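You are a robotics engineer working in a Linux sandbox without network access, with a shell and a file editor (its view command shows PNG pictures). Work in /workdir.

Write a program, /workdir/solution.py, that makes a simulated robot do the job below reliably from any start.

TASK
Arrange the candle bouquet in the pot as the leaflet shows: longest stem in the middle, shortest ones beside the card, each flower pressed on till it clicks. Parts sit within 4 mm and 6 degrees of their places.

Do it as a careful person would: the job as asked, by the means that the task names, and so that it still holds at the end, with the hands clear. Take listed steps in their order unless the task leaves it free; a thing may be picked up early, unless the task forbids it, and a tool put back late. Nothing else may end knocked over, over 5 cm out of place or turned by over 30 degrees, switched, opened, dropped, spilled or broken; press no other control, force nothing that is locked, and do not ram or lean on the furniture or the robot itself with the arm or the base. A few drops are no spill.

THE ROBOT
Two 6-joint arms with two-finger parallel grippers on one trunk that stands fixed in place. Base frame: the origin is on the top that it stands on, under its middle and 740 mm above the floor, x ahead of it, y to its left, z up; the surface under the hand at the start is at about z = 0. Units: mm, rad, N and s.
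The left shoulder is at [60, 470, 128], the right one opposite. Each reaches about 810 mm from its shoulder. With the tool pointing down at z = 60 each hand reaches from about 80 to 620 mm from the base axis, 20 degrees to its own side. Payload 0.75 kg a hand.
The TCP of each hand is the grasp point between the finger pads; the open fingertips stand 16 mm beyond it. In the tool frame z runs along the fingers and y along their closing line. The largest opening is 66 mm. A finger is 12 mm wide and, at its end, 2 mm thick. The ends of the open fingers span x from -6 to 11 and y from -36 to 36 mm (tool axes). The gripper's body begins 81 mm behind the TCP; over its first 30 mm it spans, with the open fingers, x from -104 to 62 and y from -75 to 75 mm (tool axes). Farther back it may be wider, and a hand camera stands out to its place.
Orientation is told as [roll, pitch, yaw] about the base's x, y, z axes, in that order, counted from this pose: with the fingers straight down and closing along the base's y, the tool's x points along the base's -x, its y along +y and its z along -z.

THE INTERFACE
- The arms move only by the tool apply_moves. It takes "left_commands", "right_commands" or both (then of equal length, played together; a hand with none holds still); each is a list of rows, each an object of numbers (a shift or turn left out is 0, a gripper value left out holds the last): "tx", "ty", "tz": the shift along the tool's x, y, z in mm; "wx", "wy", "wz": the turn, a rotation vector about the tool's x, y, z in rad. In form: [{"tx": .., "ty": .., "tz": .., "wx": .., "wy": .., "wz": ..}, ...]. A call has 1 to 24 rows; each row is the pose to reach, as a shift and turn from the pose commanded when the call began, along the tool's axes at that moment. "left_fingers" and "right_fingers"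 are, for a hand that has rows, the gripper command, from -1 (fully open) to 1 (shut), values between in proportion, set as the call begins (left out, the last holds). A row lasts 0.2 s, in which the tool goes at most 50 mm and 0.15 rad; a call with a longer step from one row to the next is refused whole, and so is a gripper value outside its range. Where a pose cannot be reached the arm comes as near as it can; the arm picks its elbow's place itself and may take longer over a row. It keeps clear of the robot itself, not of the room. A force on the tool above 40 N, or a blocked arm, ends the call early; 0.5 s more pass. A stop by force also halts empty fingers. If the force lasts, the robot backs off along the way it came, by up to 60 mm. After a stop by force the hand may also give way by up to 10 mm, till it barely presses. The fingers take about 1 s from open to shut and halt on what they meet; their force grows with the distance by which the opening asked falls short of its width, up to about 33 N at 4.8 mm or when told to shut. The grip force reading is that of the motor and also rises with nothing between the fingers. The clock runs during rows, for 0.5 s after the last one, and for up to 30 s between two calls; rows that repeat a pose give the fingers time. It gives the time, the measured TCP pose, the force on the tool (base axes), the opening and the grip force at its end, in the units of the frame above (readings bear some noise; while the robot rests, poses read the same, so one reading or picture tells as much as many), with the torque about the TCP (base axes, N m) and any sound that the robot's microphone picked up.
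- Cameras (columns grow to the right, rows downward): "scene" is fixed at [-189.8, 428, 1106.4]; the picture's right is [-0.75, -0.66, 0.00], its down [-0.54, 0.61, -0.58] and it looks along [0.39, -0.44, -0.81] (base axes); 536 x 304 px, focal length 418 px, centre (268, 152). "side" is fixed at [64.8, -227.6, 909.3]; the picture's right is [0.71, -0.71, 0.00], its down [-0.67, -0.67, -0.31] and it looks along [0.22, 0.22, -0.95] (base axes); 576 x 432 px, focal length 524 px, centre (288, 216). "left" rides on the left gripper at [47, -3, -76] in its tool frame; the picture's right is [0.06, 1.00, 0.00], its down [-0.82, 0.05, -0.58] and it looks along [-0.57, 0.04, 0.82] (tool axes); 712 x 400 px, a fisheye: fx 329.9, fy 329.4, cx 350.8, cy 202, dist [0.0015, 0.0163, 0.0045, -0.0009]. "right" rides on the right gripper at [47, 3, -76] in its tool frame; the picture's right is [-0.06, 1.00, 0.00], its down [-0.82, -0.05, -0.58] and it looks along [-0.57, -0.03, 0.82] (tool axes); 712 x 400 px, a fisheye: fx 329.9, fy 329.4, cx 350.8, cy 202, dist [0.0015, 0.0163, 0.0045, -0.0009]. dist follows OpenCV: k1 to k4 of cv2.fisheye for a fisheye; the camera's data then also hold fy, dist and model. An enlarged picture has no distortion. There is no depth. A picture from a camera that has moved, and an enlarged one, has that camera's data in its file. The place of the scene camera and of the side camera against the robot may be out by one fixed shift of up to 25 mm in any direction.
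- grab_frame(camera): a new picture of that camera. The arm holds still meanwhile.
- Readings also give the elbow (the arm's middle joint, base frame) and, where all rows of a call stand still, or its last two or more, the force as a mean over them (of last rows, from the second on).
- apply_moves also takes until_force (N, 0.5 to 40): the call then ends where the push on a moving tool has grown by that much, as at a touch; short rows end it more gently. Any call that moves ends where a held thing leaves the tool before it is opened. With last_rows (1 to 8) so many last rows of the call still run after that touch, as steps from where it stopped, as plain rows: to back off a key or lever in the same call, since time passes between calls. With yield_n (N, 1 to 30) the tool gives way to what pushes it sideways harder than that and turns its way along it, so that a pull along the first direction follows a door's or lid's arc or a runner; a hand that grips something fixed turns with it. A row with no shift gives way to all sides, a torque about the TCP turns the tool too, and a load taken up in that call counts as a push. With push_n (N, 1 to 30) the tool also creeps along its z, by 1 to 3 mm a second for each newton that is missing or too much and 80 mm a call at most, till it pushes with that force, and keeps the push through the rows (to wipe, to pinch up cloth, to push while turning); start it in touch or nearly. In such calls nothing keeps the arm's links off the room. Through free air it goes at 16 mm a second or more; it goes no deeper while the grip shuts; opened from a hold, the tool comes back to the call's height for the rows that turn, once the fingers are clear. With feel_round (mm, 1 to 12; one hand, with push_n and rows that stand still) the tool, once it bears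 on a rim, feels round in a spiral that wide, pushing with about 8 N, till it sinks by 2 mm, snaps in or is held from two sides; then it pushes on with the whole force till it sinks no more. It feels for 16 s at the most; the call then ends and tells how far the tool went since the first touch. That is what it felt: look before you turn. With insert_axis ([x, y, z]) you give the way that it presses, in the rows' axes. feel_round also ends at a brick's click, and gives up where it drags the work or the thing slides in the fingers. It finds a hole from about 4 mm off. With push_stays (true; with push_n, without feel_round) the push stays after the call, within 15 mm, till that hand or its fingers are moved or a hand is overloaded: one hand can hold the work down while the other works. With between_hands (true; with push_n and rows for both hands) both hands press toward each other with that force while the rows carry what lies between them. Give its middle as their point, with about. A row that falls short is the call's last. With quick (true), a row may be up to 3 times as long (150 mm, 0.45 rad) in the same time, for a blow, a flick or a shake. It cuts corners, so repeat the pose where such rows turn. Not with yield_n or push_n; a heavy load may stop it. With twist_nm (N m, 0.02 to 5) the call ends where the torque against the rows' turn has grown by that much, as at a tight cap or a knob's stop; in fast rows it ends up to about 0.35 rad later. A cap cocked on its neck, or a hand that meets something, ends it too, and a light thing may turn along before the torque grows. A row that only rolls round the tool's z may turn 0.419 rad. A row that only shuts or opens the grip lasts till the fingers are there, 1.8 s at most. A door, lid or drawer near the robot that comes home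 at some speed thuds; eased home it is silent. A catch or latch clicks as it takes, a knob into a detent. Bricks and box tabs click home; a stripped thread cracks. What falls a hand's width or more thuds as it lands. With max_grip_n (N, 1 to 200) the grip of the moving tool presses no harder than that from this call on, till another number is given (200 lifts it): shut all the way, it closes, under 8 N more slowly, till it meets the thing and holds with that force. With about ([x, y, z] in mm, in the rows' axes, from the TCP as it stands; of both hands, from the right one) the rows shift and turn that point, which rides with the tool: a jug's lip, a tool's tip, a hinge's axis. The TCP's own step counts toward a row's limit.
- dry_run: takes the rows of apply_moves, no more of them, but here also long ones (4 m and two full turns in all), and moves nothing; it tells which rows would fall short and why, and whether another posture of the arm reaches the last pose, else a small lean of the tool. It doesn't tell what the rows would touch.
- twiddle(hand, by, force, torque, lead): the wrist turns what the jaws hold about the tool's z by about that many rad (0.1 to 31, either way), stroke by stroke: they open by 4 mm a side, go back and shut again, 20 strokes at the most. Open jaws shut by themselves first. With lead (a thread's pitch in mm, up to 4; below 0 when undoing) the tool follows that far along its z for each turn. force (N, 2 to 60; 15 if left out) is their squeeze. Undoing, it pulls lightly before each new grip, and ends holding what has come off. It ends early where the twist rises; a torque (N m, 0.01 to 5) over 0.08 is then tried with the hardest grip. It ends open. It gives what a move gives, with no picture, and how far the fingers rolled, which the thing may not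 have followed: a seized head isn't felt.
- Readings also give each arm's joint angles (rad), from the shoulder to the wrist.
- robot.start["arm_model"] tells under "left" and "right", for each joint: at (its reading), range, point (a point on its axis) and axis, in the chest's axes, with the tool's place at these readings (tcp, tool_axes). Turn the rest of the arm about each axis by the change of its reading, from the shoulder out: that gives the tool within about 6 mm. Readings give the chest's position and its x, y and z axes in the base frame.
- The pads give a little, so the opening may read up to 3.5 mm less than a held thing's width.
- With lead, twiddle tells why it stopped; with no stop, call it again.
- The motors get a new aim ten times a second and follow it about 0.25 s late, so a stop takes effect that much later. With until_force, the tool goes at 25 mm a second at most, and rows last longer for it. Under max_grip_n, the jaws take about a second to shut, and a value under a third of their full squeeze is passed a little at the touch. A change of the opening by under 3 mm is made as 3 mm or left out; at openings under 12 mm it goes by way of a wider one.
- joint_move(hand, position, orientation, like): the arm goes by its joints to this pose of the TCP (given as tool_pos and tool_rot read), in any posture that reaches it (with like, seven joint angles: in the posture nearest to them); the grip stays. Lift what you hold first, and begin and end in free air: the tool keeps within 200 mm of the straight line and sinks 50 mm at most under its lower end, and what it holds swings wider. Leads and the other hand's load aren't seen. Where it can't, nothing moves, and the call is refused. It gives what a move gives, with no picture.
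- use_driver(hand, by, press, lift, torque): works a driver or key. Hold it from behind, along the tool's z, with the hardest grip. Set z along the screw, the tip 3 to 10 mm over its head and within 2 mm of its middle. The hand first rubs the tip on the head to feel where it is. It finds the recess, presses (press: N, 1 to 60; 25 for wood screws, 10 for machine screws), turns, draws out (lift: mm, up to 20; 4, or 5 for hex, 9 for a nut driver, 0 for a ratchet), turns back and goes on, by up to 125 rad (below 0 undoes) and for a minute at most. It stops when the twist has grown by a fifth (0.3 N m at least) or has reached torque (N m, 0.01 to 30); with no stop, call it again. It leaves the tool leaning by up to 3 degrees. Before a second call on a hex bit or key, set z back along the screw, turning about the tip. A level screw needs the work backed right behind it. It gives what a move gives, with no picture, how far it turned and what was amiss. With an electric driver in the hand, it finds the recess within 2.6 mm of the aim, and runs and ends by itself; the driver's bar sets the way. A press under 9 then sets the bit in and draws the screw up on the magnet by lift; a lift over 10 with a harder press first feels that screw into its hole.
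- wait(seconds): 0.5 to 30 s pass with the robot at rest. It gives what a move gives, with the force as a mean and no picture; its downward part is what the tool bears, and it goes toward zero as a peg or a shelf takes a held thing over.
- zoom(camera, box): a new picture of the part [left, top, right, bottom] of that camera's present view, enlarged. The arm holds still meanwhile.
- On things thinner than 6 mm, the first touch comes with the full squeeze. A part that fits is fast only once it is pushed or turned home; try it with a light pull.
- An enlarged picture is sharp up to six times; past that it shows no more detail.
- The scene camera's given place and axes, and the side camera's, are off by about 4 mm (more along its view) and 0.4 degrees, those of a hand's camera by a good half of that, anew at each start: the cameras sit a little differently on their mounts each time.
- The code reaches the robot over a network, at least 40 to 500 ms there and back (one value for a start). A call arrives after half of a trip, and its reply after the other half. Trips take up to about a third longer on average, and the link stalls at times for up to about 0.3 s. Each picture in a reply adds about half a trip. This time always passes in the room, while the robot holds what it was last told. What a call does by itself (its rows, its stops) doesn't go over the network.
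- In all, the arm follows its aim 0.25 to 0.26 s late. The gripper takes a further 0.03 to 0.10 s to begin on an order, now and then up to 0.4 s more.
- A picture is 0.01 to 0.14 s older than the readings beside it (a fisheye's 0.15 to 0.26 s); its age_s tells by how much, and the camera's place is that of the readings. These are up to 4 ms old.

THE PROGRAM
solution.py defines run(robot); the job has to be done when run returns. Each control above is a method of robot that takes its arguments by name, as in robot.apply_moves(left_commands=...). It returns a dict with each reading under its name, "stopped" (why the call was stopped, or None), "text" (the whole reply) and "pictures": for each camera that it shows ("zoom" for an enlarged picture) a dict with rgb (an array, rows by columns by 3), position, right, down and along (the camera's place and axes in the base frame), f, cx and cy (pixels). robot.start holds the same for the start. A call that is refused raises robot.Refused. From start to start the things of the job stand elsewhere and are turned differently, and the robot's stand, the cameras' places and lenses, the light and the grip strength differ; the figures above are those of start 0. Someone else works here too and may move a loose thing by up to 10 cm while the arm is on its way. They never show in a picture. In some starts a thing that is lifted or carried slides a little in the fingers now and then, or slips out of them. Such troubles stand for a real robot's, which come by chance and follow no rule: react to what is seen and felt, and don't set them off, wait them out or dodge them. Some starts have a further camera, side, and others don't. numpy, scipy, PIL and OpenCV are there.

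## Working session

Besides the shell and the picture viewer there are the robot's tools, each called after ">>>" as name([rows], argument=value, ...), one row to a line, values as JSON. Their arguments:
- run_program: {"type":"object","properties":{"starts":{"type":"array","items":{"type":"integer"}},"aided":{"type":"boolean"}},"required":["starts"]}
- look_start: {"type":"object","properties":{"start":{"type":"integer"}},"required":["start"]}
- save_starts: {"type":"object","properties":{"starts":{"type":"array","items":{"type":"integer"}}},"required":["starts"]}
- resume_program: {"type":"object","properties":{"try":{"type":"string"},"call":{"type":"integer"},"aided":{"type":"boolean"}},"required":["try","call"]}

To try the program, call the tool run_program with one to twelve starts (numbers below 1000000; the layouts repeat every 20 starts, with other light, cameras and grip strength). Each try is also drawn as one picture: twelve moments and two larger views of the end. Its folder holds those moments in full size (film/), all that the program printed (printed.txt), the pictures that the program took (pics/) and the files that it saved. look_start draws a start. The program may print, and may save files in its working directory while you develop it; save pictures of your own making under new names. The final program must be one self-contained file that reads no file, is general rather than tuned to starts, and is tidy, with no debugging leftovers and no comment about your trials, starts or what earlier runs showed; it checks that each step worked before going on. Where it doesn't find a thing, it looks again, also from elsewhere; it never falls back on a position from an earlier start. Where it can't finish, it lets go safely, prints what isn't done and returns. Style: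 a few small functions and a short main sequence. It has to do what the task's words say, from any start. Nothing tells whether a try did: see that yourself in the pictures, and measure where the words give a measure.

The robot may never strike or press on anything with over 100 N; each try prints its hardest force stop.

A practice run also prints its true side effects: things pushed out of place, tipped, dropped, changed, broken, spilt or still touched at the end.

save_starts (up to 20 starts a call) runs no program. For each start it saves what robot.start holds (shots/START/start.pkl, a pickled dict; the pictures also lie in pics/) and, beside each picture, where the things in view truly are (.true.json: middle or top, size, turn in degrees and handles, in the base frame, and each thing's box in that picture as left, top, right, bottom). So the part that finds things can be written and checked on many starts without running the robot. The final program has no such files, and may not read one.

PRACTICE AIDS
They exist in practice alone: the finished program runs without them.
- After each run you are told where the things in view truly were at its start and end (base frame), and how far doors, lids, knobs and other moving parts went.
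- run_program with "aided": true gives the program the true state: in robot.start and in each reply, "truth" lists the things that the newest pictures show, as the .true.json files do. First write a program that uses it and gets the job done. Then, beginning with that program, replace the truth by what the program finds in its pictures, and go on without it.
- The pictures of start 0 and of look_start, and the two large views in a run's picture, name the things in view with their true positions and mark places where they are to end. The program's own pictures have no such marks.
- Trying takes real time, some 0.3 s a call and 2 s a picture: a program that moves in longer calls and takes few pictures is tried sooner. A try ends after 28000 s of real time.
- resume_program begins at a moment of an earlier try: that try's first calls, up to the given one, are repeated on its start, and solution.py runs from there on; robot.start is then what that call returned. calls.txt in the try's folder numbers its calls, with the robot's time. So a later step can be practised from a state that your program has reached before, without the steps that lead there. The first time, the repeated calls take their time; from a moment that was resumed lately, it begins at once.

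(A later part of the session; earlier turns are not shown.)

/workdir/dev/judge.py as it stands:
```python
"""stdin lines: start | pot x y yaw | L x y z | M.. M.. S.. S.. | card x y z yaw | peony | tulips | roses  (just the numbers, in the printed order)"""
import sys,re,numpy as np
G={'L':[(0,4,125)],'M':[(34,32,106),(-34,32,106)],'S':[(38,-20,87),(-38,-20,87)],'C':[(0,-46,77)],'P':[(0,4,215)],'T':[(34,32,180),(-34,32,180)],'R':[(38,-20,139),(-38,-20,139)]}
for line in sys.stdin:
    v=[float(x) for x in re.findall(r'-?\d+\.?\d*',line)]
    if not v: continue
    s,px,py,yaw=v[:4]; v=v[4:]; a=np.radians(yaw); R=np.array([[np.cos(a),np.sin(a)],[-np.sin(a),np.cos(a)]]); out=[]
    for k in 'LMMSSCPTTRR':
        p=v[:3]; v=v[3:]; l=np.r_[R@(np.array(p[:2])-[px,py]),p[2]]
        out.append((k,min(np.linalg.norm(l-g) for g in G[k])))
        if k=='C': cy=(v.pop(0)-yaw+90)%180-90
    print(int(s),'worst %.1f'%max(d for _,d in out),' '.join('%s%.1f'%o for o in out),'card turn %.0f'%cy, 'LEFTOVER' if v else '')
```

View /workdir/runs/047_start318/film.png

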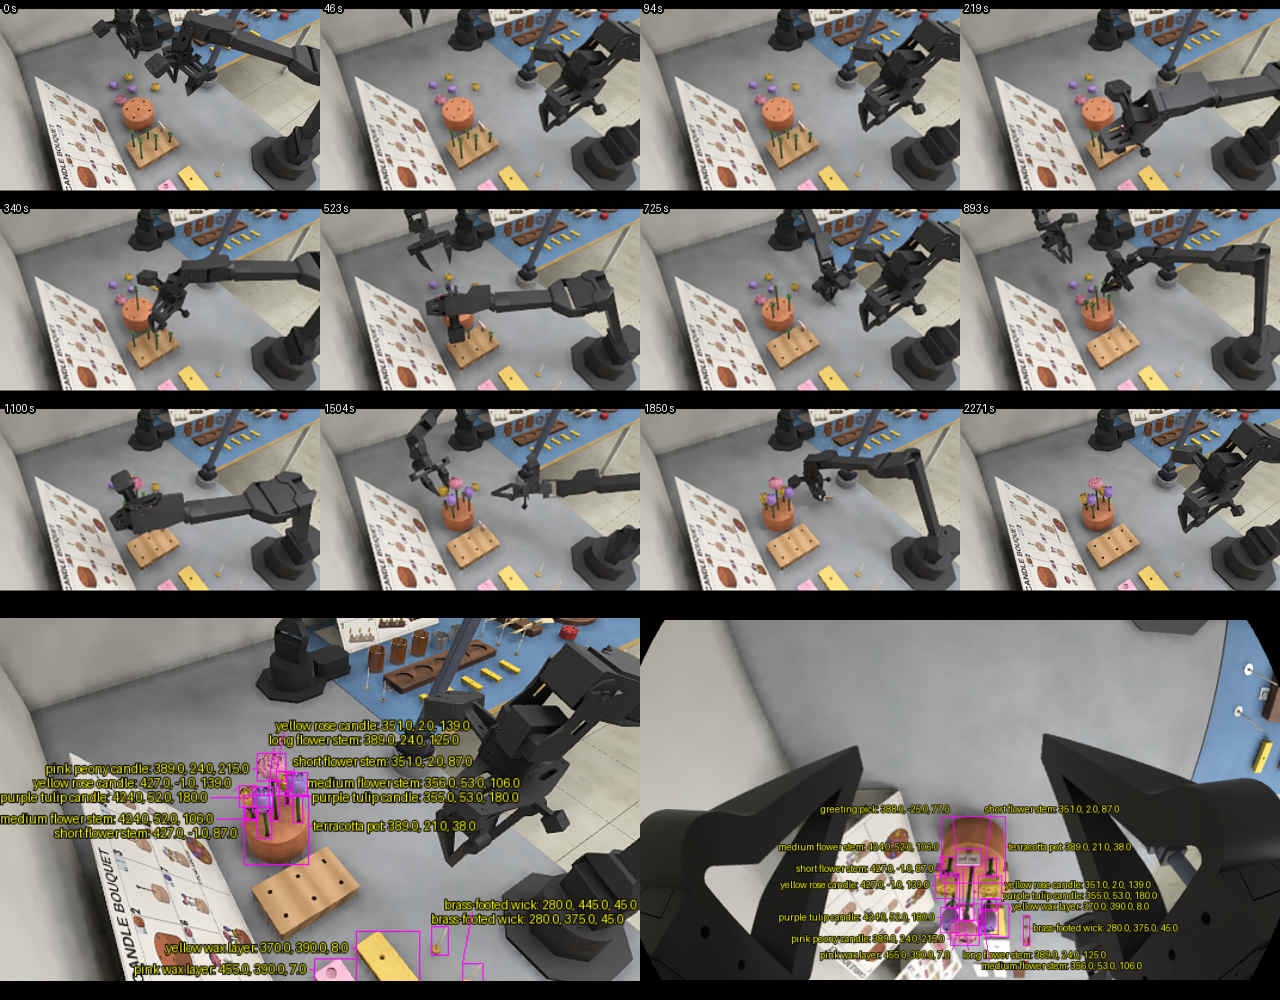

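View /workdir/runs/047_start315/film.png

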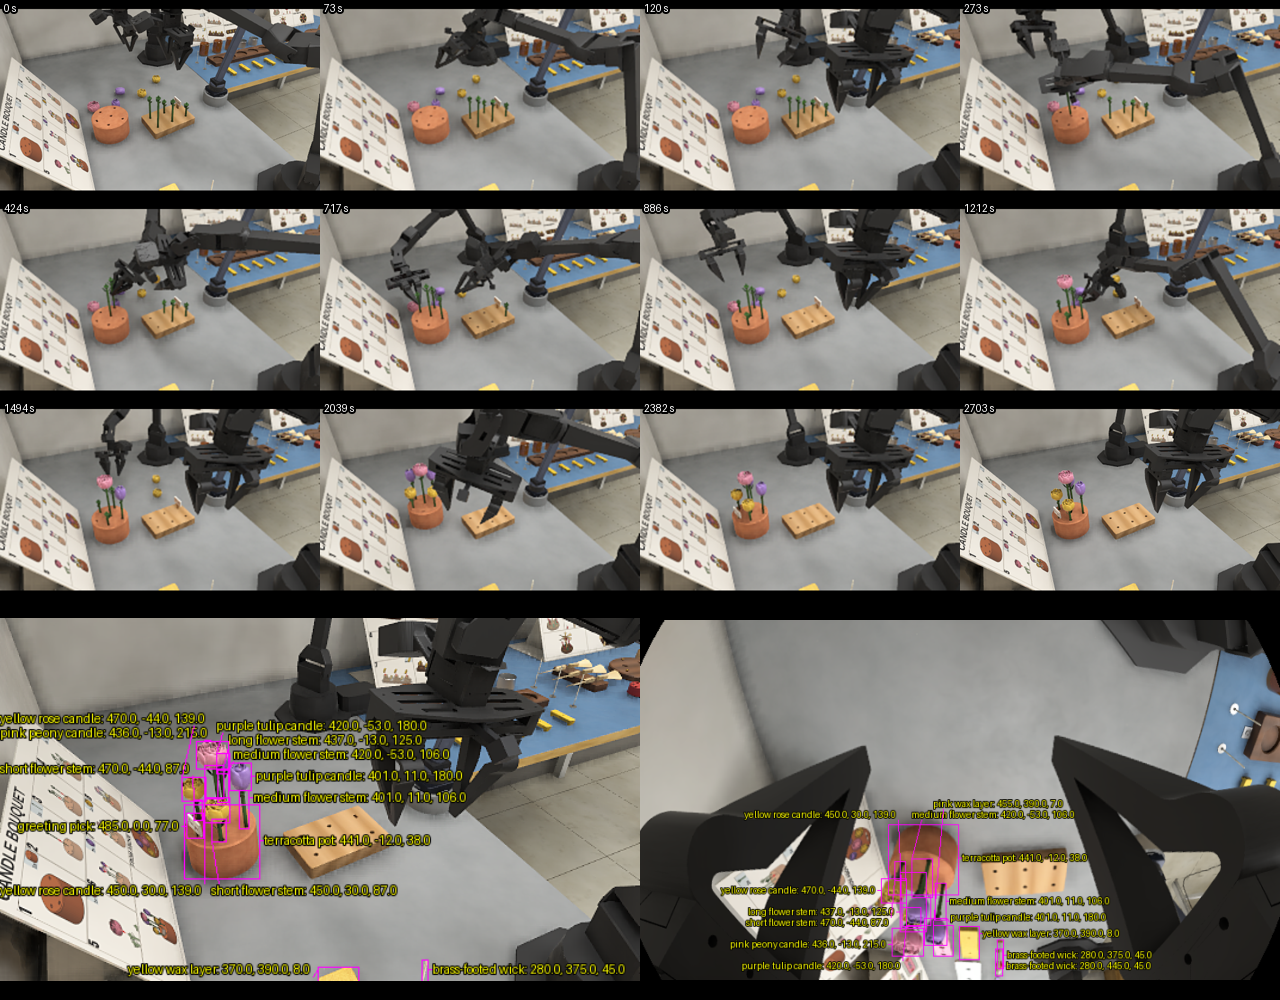

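>>> run_program(starts=[314,316,319,320])

```text
start 314: the program ran to its end; ended at 1777 s after 1236 calls; force stops 0; side effects: none; picture: runs/048_start314/film.png
truly, at the start (base frame, mm): terracotta pot middle [328.0, -31.0, 38.0], turned -74.0 degrees; long flower stem middle [344.0, 159.0, 86.0], turned -99.0 degrees; medium flower stem middle [334.0, 101.0, 67.0], turned -99.0 degrees; medium flower stem middle [284.0, 166.0, 67.0], turned -99.0 degrees; short flower stem middle [275.0, 111.0, 48.0], turned -99.0 degrees; short flower stem middle [225.0, 176.0, 48.0], turned -99.0 degrees; greeting pick middle [216.0, 121.0, 38.0], turned -99.0 degrees; pink peony candle middle [409.0, -165.0, 20.0], turned -166.0 degrees; purple tulip candle middle [210.0, -76.0, 17.0], turned -13.0 degrees; purple tulip candle middle [282.0, -156.0, 17.0], turned -154.0 degrees; yellow rose candle middle [140.0, -129.0, 19.0], turned 138.0 degrees; yellow rose candle middle [282.0, -286.0, 19.0], turned -3.0 degrees; stem block middle [280.0, 139.0, 14.0], turned -99.0 degrees; brass-footed wick middle [230.0, 325.0, 45.0], turned -90.0 degrees; yellow wax layer middle [320.0, 340.0, 8.0], turned -90.0 degrees; pink wax layer middle [405.0, 340.0, 7.0], turned -90.0 degrees
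truly, at the end (base frame, mm): terracotta pot middle [328.0, -31.0, 38.0], turned -74.0 degrees; long flower stem middle [332.0, -30.0, 125.0], turned -89.0 degrees; medium flower stem middle [368.0, -55.0, 106.0], turned -90.0 degrees; medium flower stem middle [349.0, 10.0, 106.0], turned -58.0 degrees; short flower stem middle [318.0, -73.0, 87.0], turned 29.0 degrees; short flower stem middle [298.0, 0.0, 87.0], turned 69.0 degrees; greeting pick middle [284.0, -44.0, 77.0], turned -74.0 degrees; pink peony candle middle [331.0, -31.0, 215.0], turned -70.0 degrees; purple tulip candle middle [349.0, 10.0, 180.0], turned 63.0 degrees; purple tulip candle middle [368.0, -55.0, 180.0], turned -56.0 degrees; yellow rose candle middle [298.0, 0.0, 139.0], turned -20.0 degrees; yellow rose candle middle [318.0, -73.0, 139.0], turned 96.0 degrees; brass-footed wick middle [230.0, 395.0, 45.0], turned -90.0 degrees; yellow wax layer middle [320.0, 340.0, 8.0], turned -90.0 degrees; brass-footed wick middle [230.0, 325.0, 45.0], turned -90.0 degrees; pink wax layer middle [405.0, 340.0, 7.0], turned -90.0 degrees
The bouquet is finished.

start 316: the program ran to its end; ended at 2086 s after 1273 calls; force stops 0; side effects: none; picture: runs/048_start316/film.png
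truly, at the start (base frame, mm): terracotta pot middle [379.0, -23.0, 38.0], turned -78.0 degrees; long flower stem middle [303.0, 184.0, 86.0], turned -76.0 degrees; medium flower stem middle [317.0, 127.0, 67.0], turned -76.0 degrees; medium flower stem middle [246.0, 167.0, 67.0], turned -76.0 degrees; short flower stem middle [259.0, 113.0, 48.0], turned -76.0 degrees; short flower stem middle [187.0, 153.0, 48.0], turned -76.0 degrees; greeting pick middle [201.0, 98.0, 38.0], turned -76.0 degrees; pink peony candle middle [425.0, -172.0, 20.0], turned -37.0 degrees; purple tulip candle middle [215.0, -35.0, 23.0], turned -109.0 degrees; purple tulip candle middle [306.0, -147.0, 17.0], turned 130.0 degrees; yellow rose candle middle [214.0, -96.0, 19.0], turned -96.0 degrees; yellow rose candle middle [108.0, -156.0, 19.0], turned -176.0 degrees; stem block middle [252.0, 140.0, 14.0], turned -76.0 degrees; leaflet middle [590.0, -106.0, 133.0], turned -89.0 degrees; brass-footed wick middle [230.0, 325.0, 45.0], turned -90.0 degrees; yellow wax layer middle [320.0, 340.0, 8.0], turned -90.0 degrees
truly, at the end (base frame, mm): terracotta pot middle [379.0, -23.0, 38.0], turned -78.0 degrees; long flower stem middle [383.0, -22.0, 125.0], turned -30.0 degrees; medium flower stem middle [418.0, -50.0, 106.0], turned -35.0 degrees; medium flower stem middle [403.0, 18.0, 106.0], turned -61.0 degrees; short flower stem middle [352.0, 10.0, 87.0], turned 34.0 degrees; short flower stem middle [369.0, -64.0, 87.0], turned -67.0 degrees; greeting pick middle [335.0, -32.0, 77.0], turned -78.0 degrees; pink peony candle middle [383.0, -22.0, 215.0], turned 19.0 degrees; purple tulip candle middle [401.0, 18.0, 180.0], turned -90.0 degrees; purple tulip candle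 middle [418.0, -50.0, 180.0], turned -49.0 degrees; yellow rose candle middle [352.0, 10.0, 139.0], turned -85.0 degrees; yellow rose candle middle [370.0, -65.0, 139.0], turned -126.0 degrees; brass-footed wick middle [230.0, 395.0, 45.0], turned -90.0 degrees; yellow wax layer middle [320.0, 340.0, 8.0], turned -90.0 degrees; brass-footed wick middle [230.0, 325.0, 45.0], turned -90.0 degrees; pink wax layer middle [405.0, 340.0, 7.0], turned -90.0 degrees
The bouquet is finished.

start 319: the program ran to its end; ended at 1874 s after 1228 calls; force stops 0; side effects: none; picture: runs/048_start319/film.png
truly, at the start (base frame, mm): terracotta pot middle [310.0, -22.0, 38.0], turned -76.0 degrees; long flower stem middle [438.0, 181.0, 86.0], turned -80.0 degrees; medium flower stem middle [448.0, 124.0, 67.0], turned -80.0 degrees; medium flower stem middle [379.0, 168.0, 67.0], turned -80.0 degrees; short flower stem middle [389.0, 113.0, 48.0], turned -80.0 degrees; short flower stem middle [320.0, 157.0, 48.0], turned -80.0 degrees; greeting pick middle [330.0, 102.0, 38.0], turned -80.0 degrees; pink peony candle middle [444.0, -76.0, 20.0], turned 36.0 degrees; purple tulip candle middle [273.0, -172.0, 23.0], turned -129.0 degrees; purple tulip candle middle [421.0, -214.0, 17.0], turned 127.0 degrees; yellow rose candle middle [184.0, -129.0, 19.0], turned 31.0 degrees; yellow rose candle middle [323.0, -270.0, 19.0], turned -28.0 degrees; stem block middle [384.0, 140.0, 14.0], turned -80.0 degrees; brass-footed wick middle [230.0, 325.0, 45.0], turned -90.0 degrees; yellow wax layer middle [320.0, 340.0, 8.0], turned -90.0 degrees; leaflet middle [603.0, -41.0, 133.0], turned -90.0 degrees
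truly, at the end (base frame, mm): terracotta pot middle [310.0, -22.0, 38.0], turned -76.0 degrees; long flower stem middle [313.0, -21.0, 125.0], turned 11.0 degrees; medium flower stem middle [349.0, -48.0, 106.0], turned -90.0 degrees; medium flower stem middle [333.0, 18.0, 106.0], turned -45.0 degrees; short flower stem middle [282.0, 9.0, 87.0], turned 27.0 degrees; short flower stem middle [299.0, -64.0, 87.0], turned -100.0 degrees; greeting pick middle [265.0, -33.0, 77.0], turned 104.0 degrees; pink peony candle middle [313.0, -21.0, 215.0], turned -61.0 degrees; purple tulip candle middle [333.0, 18.0, 180.0], turned -166.0 degrees; purple tulip candle middle [349.0, -48.0, 180.0], turned -37.0 degrees; yellow rose candle middle [299.0, -64.0, 139.0], turned -54.0 degrees; yellow rose candle middle [282.0, 9.0, 139.0], turned -147.0 degrees; brass-footed wick middle [230.0, 395.0, 45.0], turned -90.0 degrees; yellow wax layer middle [320.0, 340.0, 8.0], turned -90.0 degrees; brass-footed wick middle [230.0, 325.0, 45.0], turned -90.0 degrees; pink wax layer middle [405.0, 340.0, 7.0], turned -90.0 degrees
The bouquet is finished.

start 320: the program ran to its end; ended at 2257 s after 1327 calls; force stops 0; side effects: none; picture: runs/048_start320/film.png
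truly, at the start (base frame, mm): terracotta pot middle [368.0, -29.0, 38.0], turned -88.0 degrees; long flower stem middle [406.0, 184.0, 86.0], turned -88.0 degrees; medium flower stem middle [407.0, 126.0, 67.0], turned -88.0 degrees; medium flower stem middle [346.0, 180.0, 67.0], turned -88.0 degrees; short flower stem middle [347.0, 124.0, 48.0], turned -88.0 degrees; short flower stem middle [286.0, 178.0, 48.0], turned -88.0 degrees; greeting pick middle [287.0, 122.0, 38.0], turned -88.0 degrees; pink peony candle middle [404.0, -167.0, 20.0], turned 164.0 degrees; purple tulip candle middle [331.0, -144.0, 23.0], turned -78.0 degrees; purple tulip candle middle [317.0, -242.0, 17.0], turned -21.0 degrees; yellow rose candle middle [262.0, -60.0, 19.0], turned -150.0 degrees; yellow rose candle middle [158.0, -53.0, 19.0], turned 8.0 degrees; stem block middle [347.0, 152.0, 14.0], turned -88.0 degrees; brass-footed wick middle [230.0, 325.0, 45.0], turned -90.0 degrees; yellow wax layer middle [320.0, 340.0, 8.0], turned -90.0 degrees; leaflet middle [566.0, -77.0, 133.0], turned -88.0 degrees
truly, at the end (base frame, mm): terracotta pot middle [368.0, -29.0, 38.0], turned -88.0 degrees; long flower stem middle [371.0, -28.0, 125.0], turned -68.0 degrees; medium flower stem middle [401.0, -61.0, 106.0], turned -13.0 degrees; medium flower stem middle [398.0, 6.0, 106.0], turned -57.0 degrees; short flower stem middle [346.0, 8.0, 87.0], turned -55.0 degrees; short flower stem middle [349.0, -67.0, 87.0], turned -98.0 degrees; greeting pick middle [322.0, -31.0, 77.0], turned -88.0 degrees; pink peony candle middle [371.0, -28.0, 215.0], turned 96.0 degrees; purple tulip candle middle [398.0, 6.0, 180.0], turned -175.0 degrees; purple tulip candle middle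 [401.0, -61.0, 180.0], turned -61.0 degrees; yellow rose candle middle [349.0, -67.0, 139.0], turned -105.0 degrees; yellow rose candle middle [346.0, 8.0, 139.0], turned 124.0 degrees; yellow wax layer middle [320.0, 340.0, 8.0], turned -90.0 degrees; brass-footed wick middle [230.0, 395.0, 45.0], turned -90.0 degrees; brass-footed wick middle [230.0, 325.0, 45.0], turned -90.0 degrees; pink wax layer middle [405.0, 340.0, 7.0], turned -90.0 degrees
The bouquet is finished.
```

>>> run_program(starts=[321,322,323,325])

```text
start 321: the program ran to its end; ended at 1661 s after 1192 calls; force stops 0; side effects: none; picture: runs/049_start321/film.png
truly, at the start (base frame, mm): terracotta pot middle [315.0, -18.0, 38.0], turned -176.0 degrees; long flower stem middle [313.0, 191.0, 86.0], turned -107.0 degrees; medium flower stem middle [296.0, 135.0, 67.0], turned -107.0 degrees; medium flower stem middle [255.0, 206.0, 67.0], turned -107.0 degrees; short flower stem middle [239.0, 153.0, 48.0], turned -107.0 degrees; short flower stem middle [198.0, 224.0, 48.0], turned -107.0 degrees; greeting pick middle [181.0, 171.0, 38.0], turned -107.0 degrees; pink peony candle middle [464.0, -58.0, 20.0], turned 18.0 degrees; purple tulip candle middle [402.0, -134.0, 17.0], turned 75.0 degrees; purple tulip candle middle [336.0, -151.0, 17.0], turned -34.0 degrees; yellow rose candle middle [152.0, -79.0, 19.0], turned 161.0 degrees; yellow rose candle middle [287.0, -253.0, 19.0], turned 110.0 degrees; stem block middle [247.0, 179.0, 14.0], turned -107.0 degrees; brass-footed wick middle [280.0, 375.0, 45.0], turned -90.0 degrees; yellow wax layer middle [370.0, 390.0, 8.0], turned -90.0 degrees; pink wax layer middle [455.0, 390.0, 7.0], turned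 -90.0 degrees
truly, at the end (base frame, mm): terracotta pot middle [284.0, 29.0, 38.0], turned -175.0 degrees; long flower stem middle [285.0, 25.0, 125.0], turned 21.0 degrees; medium flower stem middle [253.0, -6.0, 106.0], turned 9.0 degrees; medium flower stem middle [321.0, 0.0, 106.0], turned -72.0 degrees; short flower stem middle [321.0, 53.0, 87.0], turned -56.0 degrees; short flower stem middle [244.0, 45.0, 87.0], turned -51.0 degrees; greeting pick middle [280.0, 75.0, 77.0], turned -175.0 degrees; pink peony candle middle [285.0, 25.0, 215.0], turned 47.0 degrees; purple tulip candle middle [253.0, -6.0, 180.0], turned -135.0 degrees; purple tulip candle middle [321.0, 0.0, 180.0], turned -46.0 degrees; yellow rose candle middle [321.0, 53.0, 139.0], turned 86.0 degrees; yellow rose candle middle [244.0, 45.0, 139.0], turned 117.0 degrees; brass-footed wick middle [280.0, 375.0, 45.0], turned -90.0 degrees; brass-footed wick middle [280.0, 445.0, 45.0], turned -90.0 degrees; yellow wax layer middle [370.0, 390.0, 8.0], turned -90.0 degrees; pink wax layer middle [455.0, 390.0, 7.0], turned -90.0 degrees
Trouble: the pot is not where it was.
The bouquet is finished.

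start 322: the program ran to its end; ended at 1563 s after 1084 calls; force stops 0; side effects: none; picture: runs/049_start322/film.png
truly, at the start (base frame, mm): terracotta pot middle [368.0, 17.0, 38.0], turned -88.0 degrees; long flower stem middle [392.0, 231.0, 86.0], turned -86.0 degrees; medium flower stem middle [396.0, 173.0, 67.0], turned -86.0 degrees; medium flower stem middle [332.0, 225.0, 67.0], turned -86.0 degrees; short flower stem middle [336.0, 169.0, 48.0], turned -86.0 degrees; short flower stem middle [272.0, 220.0, 48.0], turned -86.0 degrees; greeting pick middle [276.0, 164.0, 38.0], turned -86.0 degrees; pink peony candle middle [433.0, -97.0, 20.0], turned -68.0 degrees; purple tulip candle middle [321.0, -122.0, 17.0], turned -49.0 degrees; purple tulip candle middle [359.0, -191.0, 17.0], turned 172.0 degrees; yellow rose candle middle [172.0, -59.0, 19.0], turned 50.0 degrees; yellow rose candle middle [324.0, -257.0, 19.0], turned 22.0 degrees; stem block middle [334.0, 197.0, 14.0], turned -86.0 degrees; brass-footed wick middle [280.0, 375.0, 45.0], turned -90.0 degrees; yellow wax layer middle [370.0, 390.0, 8.0], turned -90.0 degrees; brass-footed wick middle [280.0, 445.0, 45.0], turned -90.0 degrees
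truly, at the end (base frame, mm): terracotta pot middle [368.0, 16.0, 38.0], turned -88.0 degrees; long flower stem middle [372.0, 16.0, 125.0], turned -82.0 degrees; medium flower stem middle [401.0, -17.0, 106.0], turned -95.0 degrees; medium flower stem middle [399.0, 51.0, 106.0], turned -73.0 degrees; short flower stem middle [347.0, 54.0, 87.0], turned 6.0 degrees; short flower stem middle [349.0, -23.0, 87.0], turned -78.0 degrees; greeting pick middle [322.0, 14.0, 77.0], turned -88.0 degrees; pink peony candle middle [372.0, 16.0, 215.0], turned -39.0 degrees; purple tulip candle middle [399.0, 51.0, 180.0], turned 63.0 degrees; purple tulip candle middle [401.0, -17.0, 180.0], turned -67.0 degrees; yellow rose candle middle [347.0, 54.0, 139.0], turned 160.0 degrees; yellow rose candle middle [349.0, -23.0, 139.0], turned 94.0 degrees; brass-footed wick middle [280.0, 375.0, 45.0], turned -90.0 degrees; brass-footed wick middle [280.0, 445.0, 45.0], turned -90.0 degrees; yellow wax layer middle [370.0, 390.0, 8.0], turned -90.0 degrees; pink wax layer middle [455.0, 390.0, 7.0], turned -90.0 degrees
The bouquet is finished.

start 323: the program ran to its end; ended at 1542 s after 1102 calls; force stops 0; side effects: none; picture: runs/049_start323/film.png
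truly, at the start (base frame, mm): terracotta pot middle [355.0, -20.0, 38.0], turned -87.0 degrees; long flower stem middle [288.0, 196.0, 86.0], turned -69.0 degrees; medium flower stem middle [309.0, 142.0, 67.0], turned -69.0 degrees; medium flower stem middle [233.0, 172.0, 67.0], turned -69.0 degrees; short flower stem middle [253.0, 120.0, 48.0], turned -69.0 degrees; short flower stem middle [177.0, 150.0, 48.0], turned -69.0 degrees; greeting pick middle [197.0, 98.0, 38.0], turned -69.0 degrees; pink peony candle middle [359.0, -159.0, 20.0], turned -134.0 degrees; purple tulip candle middle [227.0, -81.0, 17.0], turned 168.0 degrees; purple tulip candle middle [261.0, -229.0, 17.0], turned 69.0 degrees; yellow rose candle middle [157.0, -96.0, 19.0], turned -111.0 degrees; yellow rose candle middle [71.0, -99.0, 19.0], turned -24.0 degrees; stem block middle [243.0, 146.0, 14.0], turned -69.0 degrees; brass-footed wick middle [230.0, 325.0, 45.0], turned -90.0 degrees; yellow wax layer middle [320.0, 340.0, 8.0], turned -90.0 degrees; leaflet middle [602.0, -126.0, 133.0], turned -90.0 degrees
truly, at the end (base frame, mm): terracotta pot middle [355.0, -20.0, 38.0], turned -87.0 degrees; long flower stem middle [359.0, -20.0, 125.0], turned -36.0 degrees; medium flower stem middle [389.0, -52.0, 106.0], turned -32.0 degrees; medium flower stem middle [385.0, 15.0, 106.0], turned -21.0 degrees; short flower stem middle [333.0, 16.0, 87.0], turned 81.0 degrees; short flower stem middle [338.0, -59.0, 87.0], turned -76.0 degrees; greeting pick middle [309.0, -23.0, 77.0], turned 94.0 degrees; pink peony candle middle [359.0, -20.0, 215.0], turned -155.0 degrees; purple tulip candle middle [385.0, 15.0, 180.0], turned 74.0 degrees; purple tulip candle middle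 [389.0, -52.0, 180.0], turned -63.0 degrees; yellow rose candle middle [333.0, 16.0, 139.0], turned -23.0 degrees; yellow rose candle middle [340.0, -59.0, 139.0], turned -131.0 degrees; yellow wax layer middle [320.0, 340.0, 8.0], turned -90.0 degrees; brass-footed wick middle [230.0, 395.0, 45.0], turned -90.0 degrees; brass-footed wick middle [230.0, 325.0, 45.0], turned -90.0 degrees; pink wax layer middle [405.0, 340.0, 7.0], turned -90.0 degrees
The bouquet is finished.

start 325: the program ran to its end; ended at 1833 s after 1194 calls; force stops 0; side effects: none; picture: runs/049_start325/film.png
truly, at the start (base frame, mm): terracotta pot middle [385.0, 36.0, 38.0], turned -87.0 degrees; long flower stem middle [395.0, 209.0, 86.0], turned -105.0 degrees; medium flower stem middle [380.0, 152.0, 67.0], turned -105.0 degrees; medium flower stem middle [336.0, 222.0, 67.0], turned -105.0 degrees; short flower stem middle [322.0, 167.0, 48.0], turned -105.0 degrees; short flower stem middle [278.0, 237.0, 48.0], turned -105.0 degrees; greeting pick middle [264.0, 182.0, 38.0], turned -105.0 degrees; pink peony candle middle [475.0, -108.0, 20.0], turned 104.0 degrees; purple tulip candle middle [383.0, -79.0, 17.0], turned 169.0 degrees; purple tulip candle middle [295.0, -217.0, 17.0], turned 3.0 degrees; yellow rose candle middle [391.0, -152.0, 19.0], turned -112.0 degrees; yellow rose candle middle [160.0, -56.0, 19.0], turned -43.0 degrees; stem block middle [329.0, 195.0, 14.0], turned -105.0 degrees; brass-footed wick middle [280.0, 375.0, 45.0], turned -90.0 degrees; yellow wax layer middle [370.0, 390.0, 8.0], turned -90.0 degrees; pink wax layer middle [455.0, 390.0, 7.0], turned -90.0 degrees
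truly, at the end (base frame, mm): terracotta pot middle [385.0, 36.0, 38.0], turned -87.0 degrees; long flower stem middle [389.0, 36.0, 125.0], turned -85.0 degrees; medium flower stem middle [418.0, 3.0, 106.0], turned -31.0 degrees; medium flower stem middle [415.0, 71.0, 106.0], turned -92.0 degrees; short flower stem middle [366.0, -3.0, 87.0], turned 36.0 degrees; short flower stem middle [363.0, 73.0, 87.0], turned 83.0 degrees; greeting pick middle [338.0, 33.0, 77.0], turned -87.0 degrees; pink peony candle middle [389.0, 36.0, 215.0], turned 168.0 degrees; purple tulip candle middle [415.0, 71.0, 180.0], turned 52.0 degrees; purple tulip candle middle [418.0, 3.0, 180.0], turned -68.0 degrees; yellow rose candle middle [366.0, -3.0, 139.0], turned -171.0 degrees; yellow rose candle middle [363.0, 73.0, 139.0], turned 56.0 degrees; brass-footed wick middle [280.0, 375.0, 45.0], turned -90.0 degrees; brass-footed wick middle [280.0, 445.0, 45.0], turned -90.0 degrees; yellow wax layer middle [370.0, 390.0, 8.0], turned -90.0 degrees; pink wax layer middle [455.0, 390.0, 7.0], turned -90.0 degrees
The bouquet is finished.
```

```bash
cd /workdir; python dev/judge.py <<'E'
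314 328 -31 -74 332 -30 125 368 -55 106 349 10 106 318 -73 87 298 0 87 284 -44 77 -74 331 -31 215 349 10 180 368 -55 180 298 0 139 318 -73 139
316 379 -23 -78 383 -22 125 418 -50 106 403 18 106 352 10 87 369 -64 87 335 -32 77 -78 383 -22 215 401 18 180 418 -50 180 352 10 139 370 -65 139
319 310 -22 -76 313 -21 125 349 -48 106 333 18 106 282 9 87 299 -64 87 265 -33 77 104 313 -21 215 333 18 180 349 -48 180 299 -64 139 282 9 139
320 368 -29 -88 371 -28 125 401 -61 106 398 6 106 346 8 87 349 -67 87 322 -31 77 -88 371 -28 215 398 6 180 401 -61 180 349 -67 139 346 8 139
321 284 29 -175 285 25 125 253 -6 106 321 0 106 321 53 87 244 45 87 280 75 77 -175 285 25 215 253 -6 180 321 0 180 321 53 139 244 45 139
322 368 16 -88 372 16 125 401 -17 106 399 51 106 347 54 87 349 -23 87 322 14 77 -88 372 16 215 399 51 180 401 -17 180 347 54 139 349 -23 139
323 355 -20 -87 359 -20 125 389 -52 106 385 15 106 333 16 87 338 -59 87 309 -23 77 94 359 -20 215 385 15 180 389 -52 180 333 16 139 340 -59 139
325 385 36 -87 389 36 125 418 3 106 415 71 106 366 -3 87 363 73 87 338 33 77 -87 389 36 215 415 71 180 418 3 180 366 -3 139 363 73 139
E
md5sum solution.py runs/049_start325/solution.py runs/046_start306/solution.py; grep -n "#" solution.py | grep -viE "^[0-9]+:# ---" | grep -iE "start [0-9]|trial|run [0-9]|debug|todo"
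```

```text
314 worst 1.4 L0.2 M0.2 M0.6 S1.2 S0.3 C0.4 P1.4 T0.6 T0.2 R0.3 R1.2 card turn 0 
316 worst 2.7 L0.2 M0.7 M1.1 S0.5 S1.7 C1.1 P0.2 T2.5 T0.7 R0.5 R2.7 card turn 0 
319 worst 1.2 L0.9 M0.8 M0.8 S1.2 S0.8 C0.4 P0.9 T0.8 T0.8 R0.8 R1.2 card turn 0 
320 worst 1.3 L1.3 M0.9 M0.8 S0.7 S0.8 C0.4 P1.3 T0.8 T0.9 R0.8 R0.7 card turn 0 
321 worst 1.2 L0.7 M0.2 M0.4 S1.2 S0.7 C0.2 P0.7 T0.2 T0.4 R1.2 R0.7 card turn 0 
322 worst 0.8 L0.1 M0.2 M0.2 S0.8 S0.5 C0.4 P0.1 T0.2 T0.2 R0.8 R0.5 card turn 0 
323 worst 3.0 L0.2 M0.4 M0.7 S0.9 S1.0 C0.6 P0.2 T0.7 T0.4 R0.9 R3.0 card turn 1 
325 worst 1.2 L0.2 M1.0 M0.7 S1.0 S0.1 C1.2 P0.2 T0.7 T1.0 R1.0 R0.1 card turn 0 
3e5b5372cf8a3429235f9d39996157f4  solution.py
3e5b5372cf8a3429235f9d39996157f4  runs/049_start325/solution.py
3e5b5372cf8a3429235f9d39996157f4  runs/046_start306/solution.py
```

View /workdir/runs/049_start321/film.png

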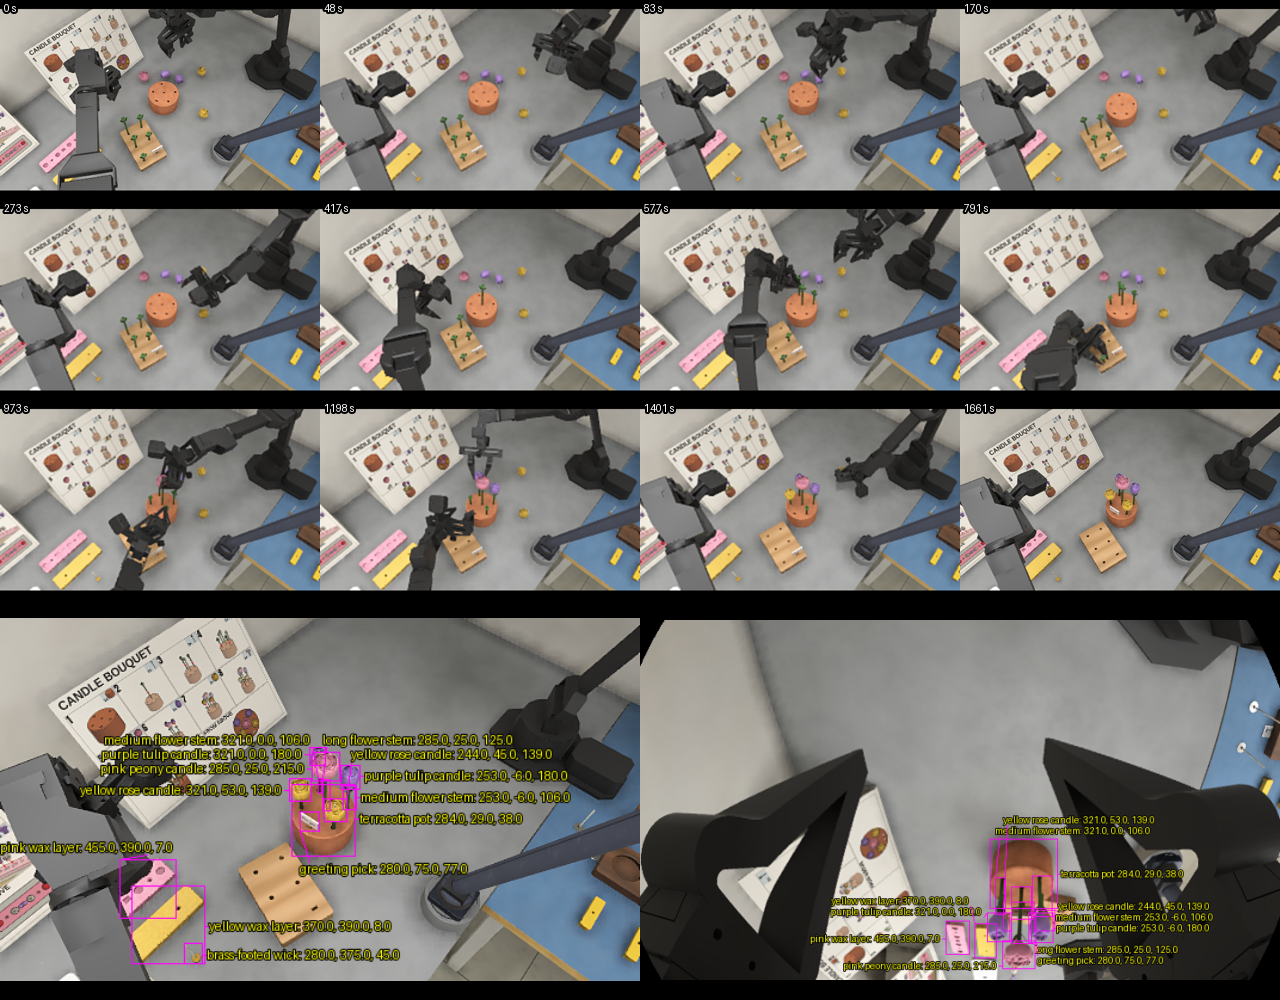

